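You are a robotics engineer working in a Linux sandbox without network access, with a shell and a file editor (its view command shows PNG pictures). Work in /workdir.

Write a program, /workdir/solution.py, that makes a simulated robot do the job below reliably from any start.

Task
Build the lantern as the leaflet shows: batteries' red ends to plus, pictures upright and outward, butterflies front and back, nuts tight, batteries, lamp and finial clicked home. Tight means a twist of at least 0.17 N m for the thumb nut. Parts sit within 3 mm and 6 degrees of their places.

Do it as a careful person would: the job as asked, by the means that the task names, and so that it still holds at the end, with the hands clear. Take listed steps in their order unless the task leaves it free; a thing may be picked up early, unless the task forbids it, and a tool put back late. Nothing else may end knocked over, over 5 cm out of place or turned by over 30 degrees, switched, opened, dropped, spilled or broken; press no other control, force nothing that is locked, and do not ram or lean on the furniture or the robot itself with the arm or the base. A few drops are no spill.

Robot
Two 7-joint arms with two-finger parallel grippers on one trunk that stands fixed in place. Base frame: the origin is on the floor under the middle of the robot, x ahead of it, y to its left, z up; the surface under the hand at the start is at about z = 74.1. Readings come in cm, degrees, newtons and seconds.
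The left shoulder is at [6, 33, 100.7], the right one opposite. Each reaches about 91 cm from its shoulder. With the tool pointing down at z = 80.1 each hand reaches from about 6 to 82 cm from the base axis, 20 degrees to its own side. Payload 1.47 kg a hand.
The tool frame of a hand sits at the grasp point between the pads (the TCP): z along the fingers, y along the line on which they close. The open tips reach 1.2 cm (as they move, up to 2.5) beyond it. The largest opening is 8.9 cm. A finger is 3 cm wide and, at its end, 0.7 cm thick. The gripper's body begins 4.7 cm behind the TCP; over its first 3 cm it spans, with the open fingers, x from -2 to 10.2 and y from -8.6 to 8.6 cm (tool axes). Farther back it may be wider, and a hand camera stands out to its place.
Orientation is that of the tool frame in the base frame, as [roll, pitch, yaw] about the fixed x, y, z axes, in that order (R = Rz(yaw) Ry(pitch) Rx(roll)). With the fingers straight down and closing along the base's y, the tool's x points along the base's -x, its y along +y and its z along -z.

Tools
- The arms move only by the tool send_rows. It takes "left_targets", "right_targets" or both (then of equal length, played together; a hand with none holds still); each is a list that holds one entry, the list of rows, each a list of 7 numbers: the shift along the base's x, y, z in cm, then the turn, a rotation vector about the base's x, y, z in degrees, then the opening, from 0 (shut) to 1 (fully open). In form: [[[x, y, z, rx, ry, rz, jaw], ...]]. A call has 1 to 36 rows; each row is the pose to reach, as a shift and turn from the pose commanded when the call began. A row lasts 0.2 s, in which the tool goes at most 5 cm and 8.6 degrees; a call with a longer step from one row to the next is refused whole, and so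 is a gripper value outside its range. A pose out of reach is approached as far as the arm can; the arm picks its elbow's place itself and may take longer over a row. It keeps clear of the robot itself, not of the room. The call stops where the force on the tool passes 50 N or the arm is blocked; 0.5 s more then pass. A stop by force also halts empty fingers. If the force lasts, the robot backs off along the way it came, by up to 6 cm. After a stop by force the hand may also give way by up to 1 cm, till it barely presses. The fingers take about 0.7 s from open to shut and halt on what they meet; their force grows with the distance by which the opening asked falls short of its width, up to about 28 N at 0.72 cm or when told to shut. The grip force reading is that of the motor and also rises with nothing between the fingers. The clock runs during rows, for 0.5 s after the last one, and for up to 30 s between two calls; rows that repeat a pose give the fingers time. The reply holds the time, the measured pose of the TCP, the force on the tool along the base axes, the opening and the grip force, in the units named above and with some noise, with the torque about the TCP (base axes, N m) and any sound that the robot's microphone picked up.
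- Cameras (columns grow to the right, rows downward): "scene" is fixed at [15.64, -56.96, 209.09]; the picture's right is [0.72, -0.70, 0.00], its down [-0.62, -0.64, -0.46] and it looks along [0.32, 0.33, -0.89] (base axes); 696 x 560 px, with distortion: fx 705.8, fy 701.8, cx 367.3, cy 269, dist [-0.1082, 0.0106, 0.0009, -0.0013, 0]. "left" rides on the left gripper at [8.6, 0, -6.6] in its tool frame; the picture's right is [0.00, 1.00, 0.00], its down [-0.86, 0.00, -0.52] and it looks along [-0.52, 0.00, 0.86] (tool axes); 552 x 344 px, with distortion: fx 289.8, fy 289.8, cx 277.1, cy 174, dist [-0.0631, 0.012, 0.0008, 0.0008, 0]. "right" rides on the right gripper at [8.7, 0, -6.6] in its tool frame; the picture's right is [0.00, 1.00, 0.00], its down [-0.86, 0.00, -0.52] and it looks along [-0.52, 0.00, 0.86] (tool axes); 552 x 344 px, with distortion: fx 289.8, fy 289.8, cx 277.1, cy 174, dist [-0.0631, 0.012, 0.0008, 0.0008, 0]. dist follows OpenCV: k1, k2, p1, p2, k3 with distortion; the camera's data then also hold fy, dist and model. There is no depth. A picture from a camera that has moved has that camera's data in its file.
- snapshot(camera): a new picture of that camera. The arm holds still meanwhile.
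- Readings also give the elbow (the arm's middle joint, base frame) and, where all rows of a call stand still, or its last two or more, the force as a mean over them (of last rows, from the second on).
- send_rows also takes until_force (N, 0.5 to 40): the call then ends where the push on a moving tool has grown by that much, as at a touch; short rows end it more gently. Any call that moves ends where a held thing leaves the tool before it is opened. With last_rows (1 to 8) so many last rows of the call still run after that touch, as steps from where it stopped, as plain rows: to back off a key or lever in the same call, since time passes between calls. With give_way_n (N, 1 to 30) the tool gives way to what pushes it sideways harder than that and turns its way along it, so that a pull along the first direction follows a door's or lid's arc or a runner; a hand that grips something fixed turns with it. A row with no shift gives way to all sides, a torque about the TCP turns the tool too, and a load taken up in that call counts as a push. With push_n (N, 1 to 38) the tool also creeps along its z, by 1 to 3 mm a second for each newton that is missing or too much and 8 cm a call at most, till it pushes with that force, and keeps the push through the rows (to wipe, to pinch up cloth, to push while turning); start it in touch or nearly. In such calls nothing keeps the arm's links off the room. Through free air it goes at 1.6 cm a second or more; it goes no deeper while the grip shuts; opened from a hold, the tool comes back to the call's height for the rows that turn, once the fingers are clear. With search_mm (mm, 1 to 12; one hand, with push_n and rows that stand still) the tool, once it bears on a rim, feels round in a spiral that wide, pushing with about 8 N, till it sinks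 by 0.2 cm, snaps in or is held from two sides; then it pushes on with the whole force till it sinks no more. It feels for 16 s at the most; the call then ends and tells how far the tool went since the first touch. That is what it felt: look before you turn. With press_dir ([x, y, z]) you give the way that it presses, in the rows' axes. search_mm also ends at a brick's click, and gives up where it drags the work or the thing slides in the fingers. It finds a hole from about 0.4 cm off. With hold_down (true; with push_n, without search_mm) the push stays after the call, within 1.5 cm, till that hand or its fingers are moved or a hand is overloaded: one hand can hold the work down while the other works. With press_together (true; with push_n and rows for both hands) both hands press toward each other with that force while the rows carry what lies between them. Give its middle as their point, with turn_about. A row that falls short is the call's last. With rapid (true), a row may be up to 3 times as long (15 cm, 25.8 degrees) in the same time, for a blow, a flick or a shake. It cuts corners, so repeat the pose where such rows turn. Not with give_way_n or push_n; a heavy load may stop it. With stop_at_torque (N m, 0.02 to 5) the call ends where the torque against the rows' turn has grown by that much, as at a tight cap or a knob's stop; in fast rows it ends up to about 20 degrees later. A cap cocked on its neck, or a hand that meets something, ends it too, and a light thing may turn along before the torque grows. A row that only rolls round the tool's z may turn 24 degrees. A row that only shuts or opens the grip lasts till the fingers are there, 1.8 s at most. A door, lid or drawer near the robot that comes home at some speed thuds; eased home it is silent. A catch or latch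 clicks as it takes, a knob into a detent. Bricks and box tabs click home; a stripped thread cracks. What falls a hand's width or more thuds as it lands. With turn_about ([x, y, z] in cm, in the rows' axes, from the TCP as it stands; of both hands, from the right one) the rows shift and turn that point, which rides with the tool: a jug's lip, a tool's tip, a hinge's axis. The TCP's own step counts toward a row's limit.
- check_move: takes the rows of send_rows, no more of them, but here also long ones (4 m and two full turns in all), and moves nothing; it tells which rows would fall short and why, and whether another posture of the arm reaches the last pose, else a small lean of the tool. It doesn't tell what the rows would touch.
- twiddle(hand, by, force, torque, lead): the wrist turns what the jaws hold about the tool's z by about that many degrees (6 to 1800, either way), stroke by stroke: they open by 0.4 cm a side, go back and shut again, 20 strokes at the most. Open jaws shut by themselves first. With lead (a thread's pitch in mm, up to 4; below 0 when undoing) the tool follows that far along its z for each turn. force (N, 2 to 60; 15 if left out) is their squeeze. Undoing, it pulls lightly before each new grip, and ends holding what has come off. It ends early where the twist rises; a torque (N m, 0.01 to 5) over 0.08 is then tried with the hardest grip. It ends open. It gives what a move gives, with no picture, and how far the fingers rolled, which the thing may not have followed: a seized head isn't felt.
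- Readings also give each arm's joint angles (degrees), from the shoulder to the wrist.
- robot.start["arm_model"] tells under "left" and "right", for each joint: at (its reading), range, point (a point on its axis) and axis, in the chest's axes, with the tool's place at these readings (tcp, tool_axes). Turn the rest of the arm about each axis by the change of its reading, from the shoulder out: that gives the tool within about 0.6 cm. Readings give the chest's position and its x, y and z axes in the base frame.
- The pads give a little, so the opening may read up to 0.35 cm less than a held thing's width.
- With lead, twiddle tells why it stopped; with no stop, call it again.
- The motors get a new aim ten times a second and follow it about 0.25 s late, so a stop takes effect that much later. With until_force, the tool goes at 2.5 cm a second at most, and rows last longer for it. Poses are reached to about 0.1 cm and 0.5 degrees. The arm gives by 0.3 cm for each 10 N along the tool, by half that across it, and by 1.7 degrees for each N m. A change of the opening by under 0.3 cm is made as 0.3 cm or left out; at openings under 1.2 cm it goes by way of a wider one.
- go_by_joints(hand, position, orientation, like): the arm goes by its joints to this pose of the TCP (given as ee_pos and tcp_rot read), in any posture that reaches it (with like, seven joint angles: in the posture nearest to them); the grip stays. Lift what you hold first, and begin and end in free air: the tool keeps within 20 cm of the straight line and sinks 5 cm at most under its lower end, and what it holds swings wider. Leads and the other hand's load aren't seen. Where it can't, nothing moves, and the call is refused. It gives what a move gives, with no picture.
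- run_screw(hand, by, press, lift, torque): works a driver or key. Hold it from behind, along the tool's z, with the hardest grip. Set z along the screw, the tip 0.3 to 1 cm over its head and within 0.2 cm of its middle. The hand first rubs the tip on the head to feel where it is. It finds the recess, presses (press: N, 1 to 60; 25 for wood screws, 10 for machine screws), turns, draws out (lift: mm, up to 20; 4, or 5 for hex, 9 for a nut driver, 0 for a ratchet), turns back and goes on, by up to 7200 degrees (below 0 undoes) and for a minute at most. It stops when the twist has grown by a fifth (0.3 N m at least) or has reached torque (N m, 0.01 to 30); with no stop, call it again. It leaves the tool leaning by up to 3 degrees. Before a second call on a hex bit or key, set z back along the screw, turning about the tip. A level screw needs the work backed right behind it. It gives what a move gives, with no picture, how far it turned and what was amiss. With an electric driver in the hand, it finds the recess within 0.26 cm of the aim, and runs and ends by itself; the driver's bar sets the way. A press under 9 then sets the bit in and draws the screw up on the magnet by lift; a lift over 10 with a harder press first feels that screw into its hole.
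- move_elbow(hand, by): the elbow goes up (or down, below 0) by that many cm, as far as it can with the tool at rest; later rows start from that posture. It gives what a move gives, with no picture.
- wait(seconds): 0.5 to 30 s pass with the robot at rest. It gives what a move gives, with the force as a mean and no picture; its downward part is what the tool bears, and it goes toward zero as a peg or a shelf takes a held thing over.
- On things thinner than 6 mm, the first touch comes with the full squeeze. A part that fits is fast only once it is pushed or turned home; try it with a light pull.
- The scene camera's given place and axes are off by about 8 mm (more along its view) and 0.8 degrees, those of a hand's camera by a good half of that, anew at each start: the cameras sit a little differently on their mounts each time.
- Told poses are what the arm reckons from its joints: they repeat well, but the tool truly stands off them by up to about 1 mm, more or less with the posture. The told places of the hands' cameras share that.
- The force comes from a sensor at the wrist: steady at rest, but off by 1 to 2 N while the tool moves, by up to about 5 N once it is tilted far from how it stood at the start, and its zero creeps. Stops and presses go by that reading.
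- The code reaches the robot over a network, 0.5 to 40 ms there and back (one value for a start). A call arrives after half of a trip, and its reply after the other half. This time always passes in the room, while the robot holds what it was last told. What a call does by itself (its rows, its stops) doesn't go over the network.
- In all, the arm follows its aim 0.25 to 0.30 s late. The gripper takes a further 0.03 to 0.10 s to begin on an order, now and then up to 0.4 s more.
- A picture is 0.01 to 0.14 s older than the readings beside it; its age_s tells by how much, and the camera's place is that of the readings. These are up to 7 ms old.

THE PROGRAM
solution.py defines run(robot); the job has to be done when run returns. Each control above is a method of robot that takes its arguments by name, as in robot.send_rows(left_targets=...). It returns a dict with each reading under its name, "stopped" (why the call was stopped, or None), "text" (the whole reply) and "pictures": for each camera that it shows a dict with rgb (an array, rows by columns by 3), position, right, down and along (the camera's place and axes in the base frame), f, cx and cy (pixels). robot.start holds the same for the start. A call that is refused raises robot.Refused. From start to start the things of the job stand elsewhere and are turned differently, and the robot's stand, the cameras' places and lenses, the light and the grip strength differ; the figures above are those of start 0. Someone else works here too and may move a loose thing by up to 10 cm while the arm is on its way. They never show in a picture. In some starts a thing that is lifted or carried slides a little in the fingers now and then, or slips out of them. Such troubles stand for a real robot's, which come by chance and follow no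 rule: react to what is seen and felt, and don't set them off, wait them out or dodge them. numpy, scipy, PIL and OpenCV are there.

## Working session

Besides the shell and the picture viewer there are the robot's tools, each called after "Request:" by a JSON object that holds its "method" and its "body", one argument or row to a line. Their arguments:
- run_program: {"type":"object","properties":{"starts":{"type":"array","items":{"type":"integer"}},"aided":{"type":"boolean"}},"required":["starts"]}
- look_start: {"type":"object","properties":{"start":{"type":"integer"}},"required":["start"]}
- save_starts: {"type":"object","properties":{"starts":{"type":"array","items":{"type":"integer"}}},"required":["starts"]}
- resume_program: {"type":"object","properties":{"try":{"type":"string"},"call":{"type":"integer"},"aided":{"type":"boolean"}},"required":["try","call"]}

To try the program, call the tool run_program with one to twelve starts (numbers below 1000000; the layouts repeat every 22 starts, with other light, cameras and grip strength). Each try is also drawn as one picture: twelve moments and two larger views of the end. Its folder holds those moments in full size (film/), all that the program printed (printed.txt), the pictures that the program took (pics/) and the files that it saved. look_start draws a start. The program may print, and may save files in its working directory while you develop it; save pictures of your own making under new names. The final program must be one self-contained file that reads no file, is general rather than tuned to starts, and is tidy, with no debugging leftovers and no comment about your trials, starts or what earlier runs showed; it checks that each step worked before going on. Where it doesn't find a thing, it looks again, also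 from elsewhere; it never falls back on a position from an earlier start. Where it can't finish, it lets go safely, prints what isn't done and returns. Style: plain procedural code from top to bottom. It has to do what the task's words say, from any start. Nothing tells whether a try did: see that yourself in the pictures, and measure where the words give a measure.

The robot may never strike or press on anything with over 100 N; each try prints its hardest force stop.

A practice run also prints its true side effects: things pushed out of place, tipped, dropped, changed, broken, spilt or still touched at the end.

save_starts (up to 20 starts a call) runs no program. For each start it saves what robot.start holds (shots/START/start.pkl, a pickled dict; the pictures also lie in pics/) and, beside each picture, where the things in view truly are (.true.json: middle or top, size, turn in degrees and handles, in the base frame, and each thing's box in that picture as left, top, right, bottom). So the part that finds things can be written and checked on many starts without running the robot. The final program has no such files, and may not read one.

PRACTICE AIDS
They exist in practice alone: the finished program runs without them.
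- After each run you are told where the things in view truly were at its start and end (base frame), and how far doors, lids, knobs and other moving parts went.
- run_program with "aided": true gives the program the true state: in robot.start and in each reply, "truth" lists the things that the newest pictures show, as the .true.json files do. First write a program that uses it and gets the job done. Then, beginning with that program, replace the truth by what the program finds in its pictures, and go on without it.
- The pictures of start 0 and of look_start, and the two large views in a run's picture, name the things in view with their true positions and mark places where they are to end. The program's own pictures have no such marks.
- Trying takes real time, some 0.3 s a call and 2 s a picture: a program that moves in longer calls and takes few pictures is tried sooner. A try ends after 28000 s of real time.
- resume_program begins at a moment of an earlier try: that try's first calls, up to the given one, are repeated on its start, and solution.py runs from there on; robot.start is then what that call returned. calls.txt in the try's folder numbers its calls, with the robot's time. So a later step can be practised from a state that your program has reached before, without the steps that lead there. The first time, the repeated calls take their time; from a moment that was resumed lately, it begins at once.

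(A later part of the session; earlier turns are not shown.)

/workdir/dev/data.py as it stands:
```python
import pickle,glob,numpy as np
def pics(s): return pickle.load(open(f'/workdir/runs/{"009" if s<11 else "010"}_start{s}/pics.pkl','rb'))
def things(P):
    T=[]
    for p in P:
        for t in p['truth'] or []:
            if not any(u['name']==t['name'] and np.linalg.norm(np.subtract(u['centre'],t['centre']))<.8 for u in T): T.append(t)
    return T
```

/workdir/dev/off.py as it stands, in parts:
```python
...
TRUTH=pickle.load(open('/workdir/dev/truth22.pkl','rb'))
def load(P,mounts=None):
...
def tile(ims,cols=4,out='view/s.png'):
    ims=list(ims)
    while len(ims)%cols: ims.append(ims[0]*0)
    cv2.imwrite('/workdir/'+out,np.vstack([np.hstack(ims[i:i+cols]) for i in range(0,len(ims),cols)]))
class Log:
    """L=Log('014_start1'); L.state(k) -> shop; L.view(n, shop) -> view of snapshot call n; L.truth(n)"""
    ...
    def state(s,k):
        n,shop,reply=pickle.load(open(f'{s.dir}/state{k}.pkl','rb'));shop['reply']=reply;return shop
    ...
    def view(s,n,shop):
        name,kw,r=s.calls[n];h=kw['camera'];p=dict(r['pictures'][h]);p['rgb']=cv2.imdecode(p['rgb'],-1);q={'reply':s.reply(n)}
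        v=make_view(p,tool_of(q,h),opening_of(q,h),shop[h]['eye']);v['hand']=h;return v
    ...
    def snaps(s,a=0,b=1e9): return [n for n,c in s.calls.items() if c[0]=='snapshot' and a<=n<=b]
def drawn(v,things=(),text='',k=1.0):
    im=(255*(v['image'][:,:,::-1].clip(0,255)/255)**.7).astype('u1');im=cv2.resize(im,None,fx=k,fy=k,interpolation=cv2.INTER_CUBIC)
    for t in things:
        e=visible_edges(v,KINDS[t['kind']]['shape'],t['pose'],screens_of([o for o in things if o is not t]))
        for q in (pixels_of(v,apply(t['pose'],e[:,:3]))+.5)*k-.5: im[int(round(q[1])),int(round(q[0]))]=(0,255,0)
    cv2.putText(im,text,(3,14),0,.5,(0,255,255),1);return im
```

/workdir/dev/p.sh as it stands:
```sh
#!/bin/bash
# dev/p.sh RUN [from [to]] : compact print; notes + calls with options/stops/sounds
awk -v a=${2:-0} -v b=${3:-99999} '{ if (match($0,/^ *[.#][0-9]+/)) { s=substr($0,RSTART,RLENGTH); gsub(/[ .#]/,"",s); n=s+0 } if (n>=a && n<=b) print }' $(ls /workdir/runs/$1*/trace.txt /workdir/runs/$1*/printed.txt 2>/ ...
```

```bash
cd /workdir && ls runs | tail -8 && cat > dev/t.py <<'E'
exec(open('/workdir/dev/off.py').read())
for run in ('018_start2','018_start9'):
    L=Log(run)
    import re
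    st={int(m[1]):int(m[0]) for m in re.findall(r'#(\d+) t\d+ === STEP (\d+)',L.txt)}
    print(run,st)
    a=st[13]
    k=0
    for n in range(a,max(L.calls)):
        name,kw,r=L.calls[n]
        if name!='send_rows':continue
        h='left' if 'left_targets' in kw else 'right'
        row=kw[h+'_targets'][0][-1]
        if abs(row[5])>5:
            k+=1
            if k<44: print(n,h[0],round(row[5]),kw.get('stop_at_torque',''),np.round(r[h+'_joint angles']).astype(int),'z',r[h+'_ee_pos'][2],'Fz',r[h+'_force'][2],'Tz',r[h+'_wrist_torque'][2],(r['stopped'] or '')[:40], 'reach' in r['text'])
E
python dev/t.py | cut -c1-170 | head -100
```

```text
017_start8
017_start9
018_start12
018_start14
018_start2
018_start5
018_start8
018_start9
018_start2 {0: 72, 1: 107, 2: 138, 3: 161, 4: 183, 5: 203, 6: 223, 7: 243, 8: 263, 9: 284, 10: 303, 11: 322, 12: 343, 13: 362, 14: 415}
380 r -216 0.08 [ 74  13 -21 115   6  53 146] z 89.1 Fz -0.2 Tz 0.0  False
382 r 296  [  45   12   11  115   -3   53 -144] z 89.12 Fz -0.4 Tz 0.0  False
384 r -294 0.08 [ 73  13 -19 115   5  53 145] z 89.04 Fz 0.2 Tz 0.0  False
386 r 295  [  47   12    8  115   -2   53 -145] z 89.0 Fz 0.0 Tz 0.01  False
388 r -295 0.08 [ 76  13 -22 115   6  53 144] z 88.9 Fz -0.1 Tz 0.03  False
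390 r 294  [  46   12   10  115   -3   53 -144] z 88.96 Fz -0.1 Tz 0.01  False
392 r -294 0.08 [ 74  13 -20 115   5  53 144] z 88.88 Fz -0.1 Tz -0.01  False
394 r 294  [  48   12    8  115   -2   53 -144] z 88.89 Fz -0.4 Tz 0.0  False
396 r -294 0.08 [ 75  13 -22 115   6  53 144] z 88.78 Fz 0.3 Tz 0.02  False
398 r 294  [  45   12   10  115   -3   52 -144] z 88.8 Fz -0.3 Tz 0.0  False
400 r -294 0.08 [ 73  13 -20 115   5  53 144] z 88.72 Fz -0.1 Tz -0.02  False
402 r 294  [  47   12    8  115   -2   52 -145] z 88.68 Fz 0.1 Tz 0.0  False
404 r -295 0.08 [ 76  13 -22 115   6  52 144] z 88.65 Fz 0.1 Tz 0.02  False
406 r 294  [  45   13   10  115   -3   52 -143] z 88.61 Fz 0.0 Tz 0.0  False
408 r -293 0.08 [ 61  13  -7 115   2  52  34] z 88.52 Fz 0.1 Tz -0.15 stopped in row 15 (right hand): the torq False
410 r 90  [ 51  13   4 115  -1  52 -55] z 88.62 Fz -0.3 Tz 0.0  False
412 r -70 0.24 [ 51  13   4 115  -1  52 -53] z 88.64 Fz 0.1 Tz -0.09 stopped in row 3 (right hand): the torqu False
433 r -57 0.08 [ 44  -1   3 132   1  49 148] z 89.05 Fz 6.6 Tz 0.02  False
435 r 298  [  42   -1    6  133    1   48 -150] z 88.4 Fz 1.0 Tz -0.01  False
437 r -300 0.08 [ 39  -1   9 133   0  47 -53] z 88.44 Fz 1.2 Tz -0.05 stopped in row 9 (right hand): the torqu False
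439 r 90  [  39   -1    8  133    2   48 -146] z 88.45 Fz 0.4 Tz -0.05  False
441 r -70 0.24 [ 38  -2  10 134   0  47 -74] z 88.48 Fz 1.1 Tz 0.07  False
442 r -224 0.08 [ 35   0  13 132   1  49 149] z 88.48 Fz -0.2 Tz 0.05  False
444 r 299  [  34   -1   13  133    2   48 -151] z 88.47 Fz 0.1 Tz 0.0  False
446 r -301 0.08 [ 33  -1  15 133   0  47 -78] z 88.46 Fz 0.8 Tz 0.02 stopped in row 6 (right hand): the torqu False
448 r 72  [  33   -1   14  133    2   48 -151] z 88.46 Fz -0.2 Tz 0.0  False
450 r -70 0.24 [ 32  -1  16 133   0  47 -80] z 88.46 Fz 0.2 Tz 0.02  False
451 r -230 0.08 [ 30   0  18 132   0  49  88] z 88.45 Fz -0.1 Tz -0.02 stopped in row 13 (right hand): the torq False
453 r 90  [ 30  -1  18 132  -1  48  -1] z 88.46 Fz 0.1 Tz -0.01  False
455 r -70 0.24 [ 29   0  19 132   0  49  68] z 88.45 Fz -0.1 Tz 0.0  False
456 r -82 0.08 [ 29   0  19 132   0  49  94] z 88.45 Fz 0.5 Tz -0.02 stopped in row 3 (right hand): the torqu False
458 r 90  [ 29  -1  19 132   0  48   5] z 88.46 Fz 0.0 Tz -0.01  False
460 r -70 0.24 [ 28   0  20 132   0  49  74] z 88.45 Fz 0.5 Tz 0.08  False
461 r -76 0.08 [ 28  -1  20 132   1  48 150] z 88.44 Fz 0.0 Tz 0.0  False
463 r 300  [  29   -1   19  132    1   48 -150] z 88.44 Fz 0.2 Tz -0.01  False
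465 r -300 0.08 [ 28  -1  21 132   0  48 -16] z 88.44 Fz 0.4 Tz -0.02 stopped in row 11 (right hand): the torq False
467 r 90  [  28   -1   20  133    1   48 -107] z 88.44 Fz 0.3 Tz -0.01  False
469 r -70 0.24 [ 27  -1  21 132   0  48 -36] z 88.43 Fz 0.2 Tz 0.05  False
470 r -186 0.08 [ 26  -1  22 132   1  48 149] z 88.43 Fz 0.5 Tz 0.08  False
472 r 299  [  28   -1   20  132    1   48 -150] z 88.41 Fz 2.8 Tz -0.02  False
474 r -300 0.08 [  27   -1   21  133    0   48 -106] z 88.43 Fz 0.3 Tz -0.03 stopped in row 4 (right hand): the torqu False
476 r 44  [  27   -1   21  133    1   48 -151] z 88.43 Fz 0.0 Tz 0.0  False
478 r -70 0.24 [ 27  -1  21 132   0  48 -80] z 88.45 Fz 0.1 Tz 0.05  False
018_start9 {0: 50, 1: 74, 2: 98, 3: 123, 4: 145, 5: 166, 6: 186, 7: 206, 8: 226, 9: 247, 10: 266, 11: 285, 12: 304, 13: 322}
338 l -108 0.08 [ 28 -12 -12 146  -4  46 -64] z 87.79 Fz 0.2 Tz 0.04  False
340 l 86  [ 18 -12  -2 146   0  46  20] z 87.8 Fz 0.5 Tz 0.01  False
342 l -130 0.08 [  34  -13  -18  146   -6   47 -106] z 87.77 Fz 0.4 Tz 0.0  False
344 l 44  [ 29 -12 -13 146  -4  46 -64] z 87.7 Fz 0.2 Tz 0.0  False
346 l -214 0.08 [ 124 -116  -59  138  -87  129 -176] z 87.59 Fz 2.6 Tz 0.02  True
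348 l -25  [ 124 -115  -59  137  -86  129 -175] z 87.77 Fz 0.4 Tz 0.01  True
350 l -326 0.08 [ 123 -115  -59  137  -86  129 -175] z 87.77 Fz 0.4 Tz 0.0  True
352 l -25  [ 124 -116  -59  137  -86  130 -176] z 87.87 Fz 0.3 Tz 0.0  True
354 l -326 0.08 [ 124 -116  -59  137  -86  130 -176] z 87.9 Fz 1.1 Tz 0.01  True
356 l -25  [ 124 -115  -59  137  -86  130 -175] z 87.88 Fz 0.3 Tz 0.01  True
358 l -325 0.08 [ 125 -115  -59  137  -86  130 -175] z 87.98 Fz 0.7 Tz 0.01  True
360 l -25  [ 125 -115  -59  137  -86  130 -176] z 87.99 Fz 0.5 Tz 0.0  True
362 l -326 0.08 [ 125 -116  -58  138  -86  130 -175] z 88.01 Fz 0.7 Tz -0.01  True
364 l -25  [ 125 -115  -58  138  -86  130 -175] z 88.11 Fz 0.4 Tz 0.0  True
366 l -325 0.08 [ 125 -115  -58  137  -86  130 -176] z 88.12 Fz 0.5 Tz 0.02  True
368 l -25  [ 126 -115  -58  138  -86  130 -175] z 88.14 Fz 0.3 Tz 0.01  True
370 l -325 0.08 [ 126 -116  -58  137  -86  131 -175] z 88.16 Fz 0.5 Tz 0.0  True
372 l -25  [ 126 -116  -58  137  -86  131 -175] z 88.23 Fz 0.4 Tz 0.0  True
374 l -325 0.08 [ 126 -115  -58  137  -86  131 -175] z 88.28 Fz 0.4 Tz -0.01  True
376 l -25  [ 127 -115  -58  138  -86  131 -175] z 88.29 Fz 0.4 Tz -0.01  True
378 l -325 0.08 [ 127 -115  -58  137  -85  131 -175] z 88.32 Fz 0.6 Tz 0.01  True
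380 l -25  [ 128 -116  -57  137  -85  132 -175] z 88.39 Fz 0.3 Tz -0.01  True
382 l -326 0.08 [ 128 -115  -57  137  -85  132 -175] z 88.41 Fz 0.3 Tz -0.01  True
384 l -25  [ 128 -115  -57  138  -85  132 -175] z 88.44 Fz 0.5 Tz 0.01  True
386 l -326 0.08 [ 128 -115  -57  137  -85  132 -176] z 88.44 Fz 0.2 Tz -0.02  True
388 l -25  [ 128 -116  -57  137  -85  133 -175] z 88.57 Fz 0.2 Tz 0.0  True
390 l -325 0.08 [ 129 -115  -57  137  -85  133 -175] z 88.59 Fz 0.4 Tz 0.01  True
392 l -25  [ 129 -115  -57  137  -85  133 -175] z 88.55 Fz 0.4 Tz 0.0  True
```

```bash
cd /workdir && PAT=. W=260 dev/p.sh 018_start2 424 442; PAT=. W=260 dev/p.sh 018_start2 372 381;  PAT=. W=330 dev/p.sh 018_start2 408 415
```

```text
   .424 send r  [58.3 -32.65 80.06] F [0 0.1 -0.6] T [-0.03 0 -0.01] o 2.27
   .425 send r  [58.33 -32.68 84.34] F [-0.1 0.2 -0.4] T [-0.05 0.01 -0.01] o 2.27
   .426 go_b r  [35.29 -0.59 94.78] F [-0.1 -0.1 -0.2] T [0 0.0 -0.01] o 2.27
#427 t691 load nut 0.88 [-0.06 -0.04 -0.03 0 -0.43 0]
#427 t691 lantern 0.54 [0.01 0.06 -0.07 0 0 0.18]
   .428 send r  [35.36 -0.62 91.24] F [-0.2 0.1 -0.4] T [-0.03 -0.01 0.01] o 2.27
#429 t693 load nut 0.75 [0.02 0.01 0.04 -0.03 0.54 -0.01]
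#429 t693 lantern 0.5 [0.04 -0.05 -0.02 0 0 -0.37]
   .430 send r  [35.39 -0.62 91.19] F [-0.2 0.1 -0.5] T [-0.03 -0.01 0] o 2.27
   .431 send r {'until_force': 6} [35.32 -0.55 89.75] F [-0.4 0.4 0.2] T [-0.05 0.01 0] o 2.27 STOP
#431 t695 touch nut 0.88
   .432 send r {'push_n': 8, 'press_dir': [0, 0, -1], 'search_mm': 3} [35.2 -0.5 89.03] F [4.1 4.4 6.7] T [0.08 -0.15 -0.01] o 2.27 the right tool went since the first touch: [-0.1, 0.0, -0.69]
#432 t712 in nut 0.16
   .433 send r {'stop_at_torque': 0.08} [35.27 -0.57 89.05] F [5.1 3.5 6.6] T [-0.07 -0.27 0.02] o 2.27
   .434 send r  [35.31 -0.56 89.02] F [-0.3 0.2 0.1] T [-0.04 -0.03 -0.01] o 3.04
   .435 send r  [34.81 -0.88 88.4] F [0.1 -0.8 1.0] T [-0.05 -0.01 -0.01] o 3.08
   .436 send r  [34.78 -0.84 88.44] F [-0.8 -0.7 2.3] T [-0.11 -0.04 -0.01] o 2.27
   .437 send r {'stop_at_torque': 0.08} [34.88 -0.92 88.44] F [-1.6 -1.3 1.2] T [-0.11 0.25 -0.05] o 2.27 stopped in row 9 (right hand): the torque grew by the amount asked
   .438 send r  [34.99 -0.78 88.45] F [-0.1 -0.2 -0.3] T [0 0.01 0] o 3.04
   .439 send r  [35.01 -0.93 88.45] F [-0.8 -2.3 0.4] T [-0.1 -0.01 -0.05] o 3.08
   .440 send r  [34.99 -0.88 88.48] F [-0.4 -3.2 1.2] T [-0.1 0.07 -0.02] o 2.2
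   .441 send r {'stop_at_torque': 0.24} [34.8 -0.82 88.48] F [-3.1 -2.1 1.1] T [-0.26 0.14 0.07] o 2.2
   .442 send r {'stop_at_torque': 0.08} [35.1 -0.84 88.48] F [2.8 2.0 -0.2] T [-0.18 -0.23 0.05] o 2.2
   .372 send r  [63.45 -18.83 89.3] F [-0.1 0.2 -0.5] T [-0.04 -0.01 -0.01] o 2.24
   .373 go_b r  [35.42 8.53 94.77] F [0.1 0.1 -0.6] T [-0.03 0.02 0.01] o 2.24
#374 t582 load nut 0.88 [0.02 0.01 0.12 0.03 -0.06 0]
#374 t582 lantern 0.55 [-0.04 -0.04 -0.1 0 0 -0.25]
   .375 send r  [35.51 8.56 91.04] F [-0.1 0.3 -0.3] T [-0.07 -0.01 0.01] o 2.24
#376 t584 load nut 0.88 [0.01 0 -0.01 0.03 -0.09 0]
#376 t584 lantern 0.57 [0 -0.01 -0.12 0 0 -0.09]
   .377 send r  [35.41 8.63 91.05] F [-0.5 0.3 -0.3] T [-0.06 -0.07 0.01] o 2.24
   .378 send r {'until_force': 6} [35.48 8.61 89.65] F [0 -0.4 0] T [-0.03 0.02 0.01] o 2.24 STOP
#378 t586 touch nut 0.89
   .379 send r {'push_n': 8, 'press_dir': [0, 0, -1], 'search_mm': 3} [35.4 8.49 89.15] F [0.9 0.3 0.4] T [0.01 0.06 0] o 2.24 the right tool went since the first touch: [-0.08, -0.13, -0.5] stopped in row 5 (right hand): it sank and bears again, or is held fr
#379 t589 in nut 0.39
   .380 send r {'stop_at_torque': 0.08} [35.4 8.48 89.1] F [-0.2 -0.5 -0.2] T [0.08 -0.01 0] o 2.24
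   .381 send r  [35.4 8.49 89.11] F [-0.2 -0.3 -0.3] T [0.03 -0.02 0.01] o 3.04
   .408 send r {'stop_at_torque': 0.08} [35.38 8.57 88.52] F [-1.4 -1.2 0.1] T [0.01 0.04 -0.15] o 2.24 stopped in row 15 (right hand): the torque grew by the amount asked
   .409 send r  [35.35 8.69 88.54] F [-0.3 0.5 0.2] T [-0.08 -0.03 0] o 3.04
   .410 send r  [35.32 8.68 88.62] F [-0.2 0.4 -0.3] T [-0.07 -0.02 0] o 3.04
   .411 send r  [35.34 8.69 88.64] F [0.8 0.6 0.4] T [-0.11 0.04 0.04] o 2.24
   .412 send r {'stop_at_torque': 0.24} [35.34 8.7 88.64] F [-0.2 0.5 0.1] T [-0.01 -0.04 -0.09] o 2.24 stopped in row 3 (right hand): the torque grew by the amount asked
   .413 send r  [35.33 8.7 88.63] F [-0.2 -0.2 -0.1] T [0.01 -0.02 0] o 2.76
   .414 send r  [35.33 8.67 94.62] F [-0.1 0.2 0.3] T [-0.05 0 -0.01] o 2.76
#415 t673 lantern 0.59 [-0.04 -0.09 -0.13 0 0 0.23]
#415 t673 seated nut 0.78 [0.04 -0.08 -0.12 0.27 -0.11 0]
#415 t673 === STEP 14.0 nut cpu 34.22
#415 t673 take nut right 4.25 tilt 0.21 0 2.24 [58.29 -32.61 74.38]
```

```bash
cd /workdir && cat > dev/t.py <<'E'
exec(open('/workdir/dev/off.py').read())
L=Log('018_start2')
for n in (431,432,433,434,435):
    name,kw,r=L.calls[n]
    print(n,{k:(np.round(v[0][-1],2),len(v[0])) if k.endswith('targets') else v for k,v in kw.items()})
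    print('   ',[l for l in r['text'].split('\n') if not l.startswith(('left_','chest'))])
E
python dev/t.py | cut -c1-700 | head -100; for s in 5 14; do PAT='touch nut|in nut|search_mm' W=300 dev/p.sh 018_start$s; done
```

```text
431 {'right_targets': (array([ 0.  ,  0.  , -1.72,  0.  ,  0.  ,  0.  ,  0.  ]), 5), 'until_force': 6}
    ['time_s: 695.3', 'right_ee_pos: [35.32, -0.55, 89.75]', 'right_tcp_rot: [179.7, 0.3, -45.0]', 'right_force: [-0.4, 0.4, 0.2]', 'right_wrist_torque: [-0.05, 0.01, 0.0]', 'right_opening: 2.27', 'right_grip_force: 27.9', 'right_joint angles: [46.5, -0.9, 1.2, 130.0, 0.4, 51.2, 92.5]', 'right_elbow: [9.2, -29.39, 130.09]', "right joints allow a turn about the tool's z of: [80.0, -260.0]", "stopped in row 5 (right hand): the force on the tool changed by as much as was asked; the commanded pose now lies on the row's line, as far along as the tool got"]
432 {'right_targets': (array([0., 0., 0., 0., 0., 0., 0.]), 5), 'push_n': 8, 'press_dir': [0, 0, -1], 'search_mm': 3}
    ['time_s: 712.4', 'right_ee_pos: [35.2, -0.5, 89.03]', 'right_tcp_rot: [179.8, 0.0, -45.3]', 'right_force: [4.1, 4.4, 6.7]', 'right_mean force: [1.15, 1.4, 7.27]', 'right_wrist_torque: [0.08, -0.15, -0.01]', 'right_opening: 2.27', 'right_grip_force: 28.0', 'right_joint angles: [45.5, -0.4, 2.5, 130.8, 0.0, 49.8, 93.4]', 'right_elbow: [9.39, -29.2, 130.01]', "right joints allow a turn about the tool's z of: [80.0, -260.0]", 'the right tool went since the first touch: [-0.1, 0.0, -0.69]']
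433 {'right_targets': (array([  0.  ,   0.  ,  -0.02,   0.  ,   0.  , -56.6 ,   0.  ]), 5), 'stop_at_torque': 0.08}
    ['time_s: 714.4', 'right_ee_pos: [35.27, -0.57, 89.05]', 'right_tcp_rot: [179.8, 0.8, -101.0]', 'right_force: [5.1, 3.5, 6.6]', 'right_wrist_torque: [-0.07, -0.27, 0.02]', 'right_opening: 2.27', 'right_grip_force: 27.3', 'right_joint angles: [44.3, -0.9, 3.4, 131.6, 0.9, 48.7, 148.0]', 'right_elbow: [9.2, -29.4, 130.11]', "right joints allow a turn about the tool's z of: [20.0, -320.0]"]
434 {'right_targets': (array([0.  , 0.  , 0.  , 0.  , 0.  , 0.  , 0.34]), 1)}
    ['time_s: 715.8', 'right_ee_pos: [35.31, -0.56, 89.02]', 'right_tcp_rot: [179.7, 0.9, -101.1]', 'right_force: [-0.3, 0.2, 0.1]', 'right_mean force: [-0.07, 0.44, -0.24]', 'right_wrist_torque: [-0.04, -0.03, -0.01]', 'right_opening: 3.04', 'right_grip_force: 0.1', 'right_joint angles: [44.2, -0.8, 3.4, 131.5, 1.0, 48.7, 148.1]', 'right_elbow: [9.2, -29.4, 130.11]', "right joints allow a turn about the tool's z of: [20.0, -320.0]"]
435 {'right_targets': (array([ -0.  ,  -0.  ,   0.  ,  -0.  ,  -0.  , 298.1 ,   0.34]), 13)}
    ['time_s: 719.0', 'right_ee_pos: [34.81, -0.88, 88.4]', 'right_tcp_rot: [179.1, 0.0, -163.0]', 'right_force: [0.1, -0.8, 1.0]', 'right_wrist_torque: [-0.05, -0.01, -0.01]', 'right_opening: 3.08', 'right_grip_force: 0.3', 'right_joint angles: [42.0, -1.2, 5.8, 133.0, 1.2, 47.7, -150.0]', 'right_elbow: [9.1, -29.51, 130.09]', "right joints allow a turn about the tool's z of: [320.0, -20.0]"]
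   .192 send r {'push_n': 8, 'press_dir': [0, 0, -1], 'search_mm': 3} [53.53 -10.48 80.63] F [-7.6 -1.5 8.3] T [0.04 0.16 0.05] o 2.4 the right tool went since the first touch: [-0.19, 0.33, -0.01]
   .236 send r {'push_n': 8, 'press_dir': [0, 0, -1], 'search_mm': 3} [47.24 -12.45 86.07] F [1.6 -3.8 9.8] T [-0.15 0 -0.01] o 2.21 the right tool went since the first touch: [-0.32, 0.34, -0.07]
   .241 send r {'push_n': 8, 'press_dir': [0, 0, -1], 'search_mm': 3} [47.02 -12.26 85.97] F [-1.3 -1.4 7.1] T [-0.05 0.18 0.03] o 2.21 the right tool went since the first touch: [0.11, 0.04, -0.08]
   .246 send r {'push_n': 8, 'press_dir': [0, 0, -1], 'search_mm': 3} [47.24 -11.99 85.84] F [-2.3 -2.4 5.0] T [-0.08 0.05 -0.01] o 2.21 the right tool went since the first touch: [0.11, 0.32, -0.12]
   .251 send r {'push_n': 8, 'press_dir': [0, 0, -1], 'search_mm': 3} [47.2 -11.64 85.77] F [0.1 -4.1 9.5] T [-0.31 0.06 0] o 2.21 the right tool went since the first touch: [-0.03, 0.12, -0.09]
   .256 send r {'push_n': 8, 'press_dir': [0, 0, -1], 'search_mm': 3} [46.94 -11.75 89.17] F [-0.1 0.2 -0.5] T [-0.02 0.01 0] o 2.21 the right tool went since the first touch: [0.2, -0.39, -8.0]
   .261 send r {'push_n': 8, 'press_dir': [0, 0, -1], 'search_mm': 3} [46.74 -11.38 85.67] F [-0.7 -4.9 9.4] T [-0.3 0.14 0.12] o 2.21 the right tool went since the first touch: [-0.06, 0.33, -0.03]
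#471 t836 touch nut 0.35
#471 t836 in nut 0.35
#524 t939 touch nut 0.32
#524 t939 in nut 0.32
#575 t1040 touch nut 0.94
   .576 send r {'push_n': 8, 'press_dir': [0, 0, -1], 'search_mm': 3} [58.95 -8.91 88.67] F [0.5 0.2 0.2] T [-0.02 -0.01 0.02] o 2.23 the right tool went since the first touch: [-0.11, -0.37, -0.64] stopped in row 5 (right hand): it sank and bears again, or is held from two sides
#576 t1044 in nut 0.3
#646 t1181 touch nut 0.41
#646 t1181 in nut 0.41
#366 t507 touch nut 0.16
#366 t507 in nut 0.16
#433 t639 touch nut 0.85
   .434 send r {'push_n': 8, 'press_dir': [0, 0, -1], 'search_mm': 3} [56.42 2.46 88.01] F [0.2 0.3 0.6] T [0.04 0.08 0.04] o 2.29 the right tool went since the first touch: [-0.12, -0.02, -0.53] stopped in row 5 (right hand): it sank and bears again, or is held from two sides
#434 t642 in nut 0.35
#491 t756 touch nut 0.49
#491 t756 in nut 0.49
#543 t863 touch nut 0.98
   .544 send r {'push_n': 8, 'press_dir': [0, 0, -1], 'search_mm': 3} [48.05 -7.93 87.93] F [1.1 -0.3 0.2] T [0.08 0.06 0.02] o 2.29 the right tool went since the first touch: [-0.55, 0.06, -0.67] stopped in row 5 (right hand): it sank and bears again, or is held from two sides
#544 t870 in nut 0.29
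```

```bash
cd /workdir && for s in 2 9 14; do echo == $s; PAT='TROUBLE|REFUSED|GIVING' W=160 dev/p.sh 018_start$s | head -14; done; echo == 8;  PAT='TROUBLE|REFUSED|GIVING|take|STEP' W=260 dev/p.sh 018_start8 | head -30
```

```text
== 2
#105 t186 TROUBLE the lantern is out of sight
#136 t228 TROUBLE the lantern is out of sight
#331 t515 REFUSED go_by_joints it found no way there; nothing moved
#331 t515 REFUSED go_by_joints it found no way there; nothing moved
#496 t880 TROUBLE the nut did not get tight
#499 t884 TROUBLE the hand was stopped on its way down
#500 t885 TROUBLE the hand was stopped on its way across
#501 t886 TROUBLE the hand was stopped on its way across
#502 t887 TROUBLE the hand was stopped on its way across
#503 t888 TROUBLE the hand was stopped on its way across
#504 t889 TROUBLE the hand was stopped on its way across
#505 t890 TROUBLE the hand was stopped on its way across
#506 t891 TROUBLE the hand was stopped on its way across
#507 t892 TROUBLE the hand was stopped on its way across
== 9
#393 t565 TROUBLE the nut did not get tight
#394 t567 TROUBLE the hand was stopped on its way up
#413 t596 TROUBLE the lantern is not where it was
#430 t616 TROUBLE the lantern is not where it was
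#440 t628 TROUBLE the nut has moved
#457 t658 TROUBLE the nut was not seen in the fingers
#466 t670 TROUBLE the nut was not seen in its place
#483 t698 TROUBLE the nut was not seen in the fingers
#492 t712 TROUBLE the nut was not seen in its place
#509 t736 TROUBLE the lantern is not where it was
#509 t736 GIVING UP Traceback (most recent call last):
== 14
#83 t131 TROUBLE the lantern is out of sight
#341 t477 TROUBLE the hand was stopped on its way up
#409 t606 TROUBLE the nut does not sit in its place
#416 t616 TROUBLE the nut does not sit in its place
== 8
#38 t53 take base left 96.29 tilt 0 0.0 5.7 [38.78 -25.21 73.85]
#48 t84 TROUBLE the base slipped out
#58 t100 take base left 96.37 tilt 0.08 0 5.7 [38.86 -25.42 73.83]
#59 t110 REFUSED go_by_joints it found no way there; nothing moved
#59 t110 REFUSED go_by_joints it found no way there; nothing moved
#60 t112 REFUSED go_by_joints it found no way there; nothing moved
#60 t112 REFUSED go_by_joints it found no way there; nothing moved
#60 t112 TROUBLE the arm could not swing across
#60 t112 take base left 96.37 tilt 0.08 0 5.7 [38.86 -25.42 73.83]
#91 t170 === STEP 0 battery cpu 42.04
#91 t170 take battery left 3.71 tilt 0.17 0 1.4 [62.18 26.33 74.51]
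#113 t205 === STEP 1.0 battery cpu 42.5
#113 t205 take battery left 20.48 tilt 45.55 45.55 1.4 [87.26 22.27 74.39]
#123 t224 TROUBLE the battery slipped out
#128 t232 take battery left 15.77 tilt 29.05 29.03 1.4 [87.18 22.05 74.43]
#146 t262 take battery left 5.16 tilt 0 0.0 1.4 [40.0 10.0 74.54]
#167 t292 === STEP 2.0 lamp cpu 56.82
#167 t292 take lamp left 2.96 tilt 0.33 0 2.4 [51.12 -0.06 73.82]
#192 t326 === STEP 3.0 shade cpu 57.57
#192 t326 take shade right 3.55 tilt 0.29 0 3.2 [49.61 -38.06 73.73]
#214 t360 === STEP 4.0 post cpu 58.85
#214 t360 take post left 4.71 tilt 10.09 10.0 2.2 [73.73 10.43 73.71]
#234 t392 === STEP 5.0 post cpu 59.3
#234 t392 take post left 2.72 tilt 0.05 0 2.2 [74.26 17.94 73.83]
#254 t424 === STEP 6.0 post cpu 59.72
#254 t424 take post left 2.65 tilt 0.09 0 2.2 [72.51 27.08 73.8]
#274 t455 === STEP 7.0 post cpu 60.18
#274 t455 take post right 16.51 tilt 0.9 0 2.2 [29.11 28.35 74.76]
#280 t469 TROUBLE the post was not seen in its place
#284 t474 REFUSED go_by_joints it found no way there; nothing moved
```

```bash
cd /workdir && PAT=. W=200 dev/p.sh 018_start8 274 300 | head -50; cat > dev/t.py <<'E'
exec(open('/workdir/dev/off.py').read())
for run in ('018_start8','018_start2','018_start5','018_start12'):
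    s,log=pickle.load(open(f'/workdir/runs/{run}/log.pkl','rb'))
    last=None;k=0
    for name,kw,r in log:
        if isinstance(r,str):
            k+=1
            if k<12:
                h=kw['hand'];o='left' if h=='right' else 'right'
                print(run,h,'from',np.round(last[h+'_ee_pos']),np.round(last[h+'_joint angles']),'to',np.round(kw['position']),np.round(kw['like']),'other',np.round(last[o+'_ee_pos']))
        elif name!='snapshot': last=r
L=Log('018_start8');sh=L.state(7)
print([(t['kind'],np.round(t['pose'][:3,3]).tolist(),round(t.get('quality',0),2)) for t in sh['things'] if t['kind']=='post'])
print([(t['name'],t.get('middle')) for t in TRUTH[8] if 'post' in t['name']] if isinstance(TRUTH[8],list) else {k:v for k,v in TRUTH[8].items() if 'post' in k})
E
python dev/t.py | cut -c1-400 | head -40
```

```text
#274 t455 lantern 0.64 [0 0.04 -0.02 0 0 0.31]
#274 t455 seated post 0.73 [-0.02 0 0 -0.13 0.17 -0.21]
#274 t455 === STEP 7.0 post cpu 60.18
#274 t455 take post right 16.51 tilt 0.9 0 2.2 [29.11 28.35 74.76]
   .275 send l  [33.54 -12.55 93.79] F [0.4 -0.2 0.2] T [0.03 0.07 0] o 2.73
   .276 go_b l  [35.99 40.01 105.93] F [0.4 0.2 0] T [-0.02 0.05 0.01] o 2.73
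   .277 go_b r  [53.52 -7.04 102.96] F [0.4 -0.1 0] T [0.03 0.07 0] o 3.67
   .278 go_b r  [29.9 32.85 83.19] F [0.3 0.3 -0.5] T [-0.03 0.07 0] o 3.67
   .279 send r  [29.94 32.89 83.28] F [0.3 -0.2 -0.1] T [0.03 0.04 0.01] o 3.67
#280 t469 TROUBLE the post was not seen in its place
   .281 send r  [29.93 32.86 83.88] F [0.2 -0.3 -0.5] T [0.05 0.05 0] o 3.67 right hand out of reach, approached as far as the arm can: row 1 (row 1: the arm would meet the other arm; short by 0.4 cm 
   .282 go_b r  [34.07 19.86 95.97] F [0.5 -0.4 -0.2] T [0.05 0.08 -0.01] o 3.67
   .283 send r  [34.08 19.87 95.97] F [0.5 -0.4 -0.1] T [0.05 0.08 -0.01] o 8.89
#284 t474 REFUSED go_by_joints it found no way there; nothing moved
   .285 go_b r  [32.25 26.59 97.1] F [0 -0.8 -0.2] T [0.1 0.01 0] o 8.89
#285 t476 REFUSED go_by_joints it found no way there; nothing moved
#285 t476 REFUSED go_by_joints it found no way there; nothing moved
   .286 go_b r  [31.62 28.23 97.4] F [0.3 -0.5 -0.2] T [0.08 0.07 0] o 8.89
#286 t477 REFUSED go_by_joints it found no way there; nothing moved
#286 t477 TROUBLE the arm could not swing across
   .287 go_b r  [34.07 19.83 95.98] F [0.4 -0.3 -0.1] T [0.05 0.08 -0.01] o 8.89
#288 t480 REFUSED go_by_joints it found no way there; nothing moved
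   .289 go_b r  [32.32 26.58 97.12] F [0.3 -0.3 0] T [0.03 0.06 0] o 8.89
#289 t482 REFUSED go_by_joints it found no way there; nothing moved
#289 t482 REFUSED go_by_joints it found no way there; nothing moved
   .290 go_b r  [31.62 28.14 97.33] F [0.4 -0.7 -0.1] T [0.08 0.06 0.01] o 8.89
#290 t483 REFUSED go_by_joints it found no way there; nothing moved
#290 t483 TROUBLE the arm could not swing across
   .291 go_b r  [34.06 19.84 95.94] F [0.2 -0.3 -0.1] T [0.04 0.04 0.01] o 8.89
#292 t486 REFUSED go_by_joints it found no way there; nothing moved
   .293 go_b r  [32.3 26.53 97.04] F [0.4 -0.4 -0.2] T [0.06 0.06 0.01] o 8.89
#293 t488 REFUSED go_by_joints it found no way there; nothing moved
#293 t488 REFUSED go_by_joints it found no way there; nothing moved
#293 t488 REFUSED go_by_joints it found no way there; nothing moved
#293 t488 TROUBLE the arm could not swing across
   .294 go_b r  [34.07 19.84 95.96] F [0.3 -0.3 -0.2] T [0.04 0.07 0] o 8.89
#295 t490 REFUSED go_by_joints it found no way there; nothing moved
   .296 go_b r  [32.35 26.54 97.09] F [0.3 -0.5 -0.3] T [0.07 0.05 0] o 8.89
#296 t492 REFUSED go_by_joints it found no way there; nothing moved
#296 t492 REFUSED go_by_joints it found no way there; nothing moved
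   .297 go_b r  [31.65 28.15 97.37] F [0.6 -0.7 0] T [0.08 0.09 0.01] o 8.89
#297 t494 REFUSED go_by_joints it found no way there; nothing moved
#297 t494 TROUBLE the arm could not swing across
   .298 go_b r  [34.03 19.8 96.0] F [0.4 -0.3 -0.4] T [0.04 0.06 0] o 8.89
#299 t496 REFUSED go_by_joints it found no way there; nothing moved
   .300 go_b r  [32.35 26.57 97.08] F [0.5 -0.3 -0.1] T [0.06 0.06 0.02] o 8.89
#300 t498 REFUSED go_by_joints it found no way there; nothing moved
#300 t498 REFUSED go_by_joints it found no way there; nothing moved
018_start8 left from [ 41. -29.  98.] [62. 45. -2. 53.  1. 72.  0.] to [ 39. -25.  94.] [ 59.  44.   3.  57.  -2.  78. -36.] other [ 36. -40. 106.]
018_start8 left from [ 41. -29.  98.] [62. 45. -2. 53.  1. 72.  0.] to [ 40. -27.  96.] [ 60.  45.   0.  55.  -0.  75. -18.] other [ 36. -40. 106.]
018_start8 left from [ 40. -28.  97.] [61. 44. -0. 55.  0. 73. -9.] to [ 40. -27.  96.] [ 60.  45.   0.  55.  -0.  75. -18.] other [ 36. -40. 106.]
018_start8 left from [ 40. -28.  97.] [61. 44. -0. 55.  0. 73. -9.] to [ 40. -28.  96.] [ 61.  45.  -0.  55.   0.  74. -14.] other [ 36. -40. 106.]
018_start8 right from [34. 20. 96.] [ 57.  23.   4.  88.   3.  66. 120.] to [29. 33. 98.] [ 69.  40.   1.  60.   3.  70. -21.] other [ 36.  40. 106.]
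018_start8 right from [32. 27. 97.] [62. 32.  4. 74.  2. 68. 50.] to [29. 33. 98.] [ 69.  40.   1.  60.   3.  70. -21.] other [ 36.  40. 106.]
018_start8 right from [32. 27. 97.] [62. 32.  4. 74.  2. 68. 50.] to [31. 30. 98.] [66. 36.  2. 67.  3. 69. 14.] other [ 36.  40. 106.]
018_start8 right from [32. 28. 97.] [63. 34.  4. 71.  2. 68. 32.] to [31. 30. 98.] [66. 36.  2. 67.  3. 69. 14.] other [ 36.  40. 106.]
018_start8 right from [34. 20. 96.] [ 57.  23.   4.  88.   3.  66. 120.] to [29. 33. 98.] [ 69.  40.   1.  60.   3.  70. -21.] other [ 36.  40. 106.]
018_start8 right from [32. 27. 97.] [62. 32.  4. 74.  2. 68. 50.] to [29. 33. 98.] [ 69.  40.   1.  60.   3.  70. -21.] other [ 36.  40. 106.]
018_start8 right from [32. 27. 97.] [62. 32.  4. 74.  2. 68. 50.] to [31. 30. 98.] [66. 36.  2. 67.  3. 69. 14.] other [ 36.  40. 106.]
018_start2 left from [78.  4. 99.] [  26.   51.    1.   47.  -20.   61. -139.] to [40.  9. 99.] [ 33. -20.  -9. 138.  28.  53.  99.] other [ 36. -40. 106.]
018_start2 left from [78.  4. 99.] [  26.   51.    1.   47.  -20.   61. -139.] to [ 61.   5. 103.] [ 29.  15.  -3.  92.   3.  57. -20.] other [ 36. -40. 106.]
[('post', [43.0, -3.0, 75.0], np.float64(0.58)), ('post', [34.0, -3.0, 75.0], np.float64(0.53)), ('post', [34.0, -13.0, 75.0], np.float64(0.47)), ('post', [29.0, 28.0, 75.0], np.float64(0.25))]
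[('grooved post', None), ('grooved post', None), ('grooved post', None), ('grooved post', None)]
```

```bash
cd /workdir && PAT='found|gone|searched|TROUBLE' W=260 dev/p.sh 018_start8 0 280; echo; PAT='found|gone|searched|TROUBLE|GIVING' W=200 dev/p.sh 018_start5 | head -40;  echo; PAT='found|gone|searched|TROUBLE|GIVING' W=200 dev/p.sh 018_start12 | head -14; for s in 2 9 14; do PAT='found' dev/p.sh 018_start$s; done;  cat > dev/t.py <<'E'
exec(open('/workdir/dev/off.py').read())
print([t for t in TRUTH[8] if 'post' in t['name']])
E
python dev/t.py | cut -c1-900
```

```text
#38 t53 found [('bas', 0.38), ('tul', 0.31), ('rac', 0.23), ('pos', 0.25)] 22.0
#48 t84 TROUBLE the base slipped out
#58 t100 searched base [38.86 -25.42 73.83 0.08 0.65]
#59 t110 REFUSED go_by_joints it found no way there; nothing moved
#59 t110 REFUSED go_by_joints it found no way there; nothing moved
#60 t112 REFUSED go_by_joints it found no way there; nothing moved
#60 t112 REFUSED go_by_joints it found no way there; nothing moved
#60 t112 TROUBLE the arm could not swing across
#123 t224 TROUBLE the battery slipped out
#128 t232 searched battery [87.18 22.05 74.43 90.02 0.65]
#280 t469 TROUBLE the post was not seen in its place

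#38 t50 found [('but', 0.34), ('but', 0.33), ('tul', 0.37), ('tul', 0.29), ('fin', 0.3)] 22.0
#114 t191 TROUBLE the hand was stopped on its way across
#123 t205 searched battery [68.17 -10.1 74.43 90.0 0.53]
#172 t280 TROUBLE the lantern is out of sight
#262 t540 TROUBLE the post did not go in
#712 t1310 TROUBLE the hand was stopped on its way across
#721 t1323 searched finial
#748 t1349 searched finial
#774 t1377 searched finial
#800 t1402 searched finial
#826 t1427 searched finial
#826 t1427 GIVING UP 1534, in build
    raise LookupError(f"the {step['kind']} was not found")
LookupError: the finial was not found

#38 t56 found [('but', 0.37), ('but', 0.24), ('tul', 0.38), ('tul', 0.37)] 22.0
#236 t391 TROUBLE the hand was stopped on its way across
#245 t406 searched butterfly [74.43 -33.81 74.57 89.83 0.8] [86.4 -4.22 73.92 0.75 0.24]
#284 t461 TROUBLE the butterfly cannot be reached
#289 t479 searched butterfly [74.47 -33.85 74.7 91.1 0.88]
#289 t479 TROUBLE the butterfly cannot be reached
#293 t499 searched butterfly [74.47 -33.86 74.65 90.74 0.86]
#293 t499 TROUBLE the butterfly cannot be reached
#297 t518 searched butterfly [74.44 -33.86 74.71 91.09 0.87]
#297 t518 TROUBLE the butterfly cannot be reached
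#301 t538 searched butterfly [74.43 -33.85 74.72 90.97 0.88]
#301 t538 TROUBLE the butterfly cannot be reached
#305 t559 searched butterfly [74.46 -33.85 74.7 90.98 0.87]
#305 t559 TROUBLE the butterfly cannot be reached
#37 t55 found [('but', 0.37), ('but', 0.31), ('tul', 0.38), ('tul', 0.37), ('rac', 0.4), ('fin', 0.38)] 22.0
#331 t515 REFUSED go_by_joints it found no way there; nothing moved
#331 t515 REFUSED go_by_joints it found no way there; nothing moved
#38 t60 found [('tul', 0.4), ('tul', 0.37), ('rac', 0.25)] 22.0
#37 t47 found [('but', 0.3), ('but', 0.28), ('tul', 0.33), ('tul', 0.26), ('fin', 0.3)] 22.0
[{'name': 'grooved post', 'centre': [74.3, 17.9, 78.4], 'size': [2.2, 2.2, 9.2], 'yaw': -104.0, 'tilt': 0, 'foot_top_z': [73.8, 83.0]}, {'name': 'grooved post', 'centre': [73.6, 10.5, 78.4], 'size': [2.2, 2.2, 9.2], 'yaw': -89.0, 'tilt': 0, 'foot_top_z': [73.8, 83.0]}, {'name': 'grooved post', 'centre': [68.9, 22.7, 78.4], 'size': [2.2, 2.2, 9.2], 'yaw': -72.0, 'tilt': 0, 'foot_top_z': [73.8, 83.0]}, {'name': 'grooved post', 'centre': [72.5, 27.1, 78.4], 'size': [2.2, 2.2, 9.2], 'yaw': -100.0, 'tilt': 0, 'foot_top_z': [73.8, 83.0]}]
```

```bash
cd /workdir && cat src/30_vision.py; cat > dev/t.py <<'E'
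exec(open('/workdir/dev/off.py').read())
L=Log('018_start8');sh=L.state(0)
ns=L.snaps(0,38);print(ns)
V=[L.view(n,sh) for n in ns]
th=[t for t in sh['things'] if t['kind']!='base']
tile([drawn(v,th,str(n),0.75) for n,v in zip(ns,V)],4)
E
python dev/t.py | cut -c1-300
```

```text
# ---------------------------------------------------------------- pictures

def make_view(picture, tool, opening, eye):
    """A picture with what is needed to measure in it. The eye holds what all pictures of its camera share: the
    "mount", which corrects the camera's told place, and the "table", which is the table's colour."""
    told = shift(*picture["position"])
    told[:3, :3] = Rotation.from_matrix(np.array([picture["right"], picture["down"], picture["along"]]).T).as_matrix()
    image = np.asarray(picture["rgb"], np.float32)
    smooth = cv2.GaussianBlur(image, (0, 0), 0.8)
    slopes = cv2.Sobel(smooth, -1, 1, 0, scale=0.125) + 1j * cv2.Sobel(smooth, -1, 0, 1, scale=0.125)
    contrast = np.sum(slopes ** 2, axis=2)
    view = {**eye, "image": image, "told": told, "tool": tool, "fingers": finger_shape(opening), "tints": {},
            "ridges": contrast / (0.5 * np.abs(contrast) + cv2.GaussianBlur(np.abs(contrast), (0, 0), 2.5) + 12),
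            "lens": (picture["f"], picture["fy"], picture["cx"], picture["cy"], *picture["dist"][:4]),
            "open": np.full(image.shape[:2], 255, np.uint8)}
    for solid in view["fingers"]["solids"]:
        cv2.fillConvexPoly(view["open"], cv2.convexHull(np.int32(pixels_of(view, apply(tool, solid["cloud"])))), 0)
    return view


def camera_of(view):
    return view["told"] @ view["mount"]


def project(view, points):
    """The pixels of points that are given in the camera's frame."""
    fx, fy, cx, cy, k1, k2, p1, p2 = view["lens"]
    depth = np.maximum(points[..., 2], 0.1)
    x, y = points[..., 0] / depth, points[..., 1] / depth
    x, y = np.clip(x, -2, 2), np.clip(y, -2, 2)
    r2 = x * x + y * y
    gain = 1 + k1 * r2 + k2 * r2 * r2
    return np.stack([fx * (x * gain + 2 * p1 * x * y + p2 * (r2 + 2 * x * x)) + cx,
                     fy * (y * gain + p1 * (r2 + 2 * y * y) + 2 * p2 * x * y) + cy], -1)


def pixels_of(view, points):
    return project(view, apply(inverse(camera_of(view)), points))


def sample(image, pixels, mode=cv2.INTER_LINEAR):
    return cv2.remap(image, pixels.astype(np.float32), None, mode)


def in_sight(view, points, screens):
    """Which points lie in the picture and behind neither the fingers nor one of the (shape, pose) screens."""
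    pixels, eye = pixels_of(view, points), camera_of(view)[:3, 3]
    seen = np.all((pixels > 5) & (pixels < np.array(view["image"].shape[1::-1]) - 6), axis=1)
    for shape, pose in [(view["fingers"], view["tool"])] + screens:
        if seen.any() and length(np.cross(unit(points[seen] - eye), pose[:3, 3] - eye)).min() < length(cloud_of(shape)).max() + 0.3:
            seen[seen] = ~hidden_by(shape, pose, points[seen] + 0.3 * unit(eye - points[seen]), eye, 0.1)
    return seen


def visible_edges(view, shape, pose, screens):
    eye = camera_of(view)[:3, 3]
    edges = edges_seen_from(shape, apply(inverse(pose), eye))
    edges = edges[~hidden_by(shape, pose, apply(pose, edges[:, :3]), eye, -0.03)]
    return edges[in_sight(view, apply(pose, edges[:, :3]), screens)]


# ---------------------------------------------------------------- fitting edges to pictures
# A sight is a (view, edges) pair. The fits seek the unknowns for which place(unknowns), a list with each sight's
# pose in its camera's frame, lays the edges on those in the pictures; spread tells how far each unknown may be off.

def linearised(sights, place, unknowns):
    """For each sight: the edges' pixels, their normals in the picture, and how the pixels move with the unknowns."""
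    poses = [place(unknowns + nudge) for nudge in np.r_[[0 * unknowns], 1e-3 * np.eye(len(unknowns))]]
    result = []
    for index, (view, edges) in enumerate(sights):
        pixels = project(view, np.array([apply(pose[index], edges[:, :3]) for pose in poses]))
        tangents = unit(project(view, apply(poses[0][index], edges[:, :3] + 0.01 * edges[:, 3:])) - pixels[0])
        result.append((view, pixels[0], tangents[:, ::-1] * [1, -1], (pixels[1:] - pixels[0]) / 1e-3))
    return result


def agreement(view, pixels, normals):
    """How clearly the picture has an edge with the given normal at each pixel, from about 0 to 1."""
    columns, rows = np.moveaxis(np.rint(pixels).astype(int), -1, 0)
    ridges = view["ridges"].take(rows * view["ridges"].shape[1] + columns, mode="clip")
    return np.clip((ridges * (normals @ [1, -1j]) ** 2).real, -0.4, 0.8) / 0.8


def rough_fit(sights, place, spread):
    """Tries many guesses and then more round the best ones."""
    random = np.random.default_rng(0)
    guesses = np.zeros((1, len(spread)))
    lines = linearised(sights, place, guesses[0])
    stride = sum(len(edges) for _, edges in sights) // 300 + 1
    for count, width in ((1200, 1.0), (40, 0.25), (25, 0.08)):
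        near = guesses + random.normal(size=(count, *guesses.shape)) * spread * width
        guesses = np.r_[guesses, near.reshape(-1, len(spread))]
        scores = [agreement(view, pixels[::stride] + np.tensordot(guesses, moves[:, ::stride], 1), normals[::stride])
                  for view, pixels, normals, moves in lines]
        score = np.concatenate(scores, axis=1).mean(axis=1) - 0.004 * length(guesses / spread) ** 2
        guesses = guesses[np.argsort(-score)[:16]]
    return guesses[0]


def nearest_edges(view, pixels, normals, reach):
    """Along each normal: the offset to the clearest edge within about reach pixels, and its clearness from 0 to 1."""
    offsets = np.arange(-reach - 1, reach + 1.01, 0.25)
    across = pixels[:, None] + normals[:, None] * offsets[:, None]
    tangents = normals[:, None, ::-1] * [1, -1]
    profile = sum(sample(view["image"], across + k * tangents, cv2.INTER_CUBIC) for k in (-1, 0, 1)) / 3
    steep = length(profile[:, 6:] - profile[:, :-6])
    before, here, after, offsets = steep[:, :-2], steep[:, 1:-1], steep[:, 2:], offsets[4:-4]
    peaks = np.where((here > before) & (here >= after), here, 0)
    best = np.arange(len(pixels)), np.argmax(peaks * np.exp(-1.4 * (offsets / reach) ** 2), axis=1)
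    between = 0.125 * (before[best] - after[best]) / np.minimum(before[best] - 2 * here[best] + after[best], -1e-6)
    return offsets[best[1]] + np.clip(between, -0.125, 0.125), peaks[best] ** 2 / (peaks[best] ** 2 + 100)


def fit(sights, place, spread, rough=True):
    """The best unknowns, and how well the pictures then bear the edges out, from 0 to 1."""
    spread = np.maximum(spread, 1e-4)
    unknowns = rough_fit(sights, place, spread) if rough else np.zeros(len(spread))
    for reach in (3, 2, 1.5) if rough else (6, 4, 3, 2, 1.5):
        lines = linearised(sights, place, unknowns)
        offsets, clearness = np.concatenate([nearest_edges(*entry[:3], reach) for entry in lines], axis=1)
        slopes = np.concatenate([np.sum(moves * normals, axis=2) for _, _, normals, moves in lines], axis=1)
        change = np.zeros(len(spread))
        for scale in np.linspace(reach, max(reach / 3, 0.7), 5):
            weights = clearness / (1 + ((offsets - change @ slopes) / scale) ** 2) ** 2
            change = np.linalg.solve(slopes * weights @ slopes.T + np.diag(spread ** -2),
                                     slopes * weights @ offsets - unknowns / spread ** 2)
        unknowns = unknowns + change
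    shown = np.concatenate([agreement(*entry[:3]) for entry in lines])
    return unknowns, np.mean(np.minimum(shown, shown * np.exp(-0.7 * (offsets - change @ slopes) ** 2)))


def fit_pose(views, shape, pose, spread, screens=(), pivot=None):
    """A shape's pose and its support. The spread is for shifts and turns in the pivot's axes (else the base's)."""
    sights = [(view, visible_edges(view, shape, pose, list(screens))) for view in views]
    sights = sorted([sight for sight in sights if len(sight[1]) >= 12], key=lambda sight: -len(sight[1]))[:5]
    if not sights:
        return pose, 0.0
    pivot = shift(*pose[:3, 3]) if pivot is None else pivot
    before, after = [inverse(camera_of(view)) @ pivot for view, _ in sights], inverse(pivot) @ pose
    step, support = fit(sights, lambda step: before @ from_step(step) @ after, spread)
    return pivot @ from_step(step) @ after, support


def calibrate(views, base=None):
    """Corrects the mount of one hand's camera by its fingers and, where its pose is given, by the lantern's base."""
    mount = views[0]["mount"]
    sights = [(view, np.concatenate(view["fingers"]["edges"])) for view in views]
    tools = [inverse(camera_of(view)) @ view["tool"] for view in views]
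    if base is None:
        mount[:] = mount @ shift(*fit(sights, lambda step: shift(*-step) @ tools, [0.35, 0.35, 0.5])[0])
        return None
    base = shift(*base[:3, 3]) @ turn(Z, heading(base[:3, 0]))
    seen = [(view, visible_edges(view, KINDS["base"]["shape"], base, [])) for view in views]
    seen = [sight for sight in seen if len(sight[1]) > 100]
    bases = [inverse(camera_of(view)) @ base for view, _ in seen]
    step, _ = fit(sights + seen, lambda step: inverse(from_step(step[:6])) @ (tools + [b @ from_step(step[6:]) for b in bases]),
                  [0.3, 0.3, 0.3, 0.5, 0.5, 0.5, 0.4, 0.4, 0.4, 0, 0, 1], rough=False)
    mount[:] = mount @ from_step(step[:6])
    return base @ from_step(step[6:])
[5, 7, 9, 11, 13, 15, 18, 20, 22, 24, 26, 28, 30, 32, 36, 38]
```

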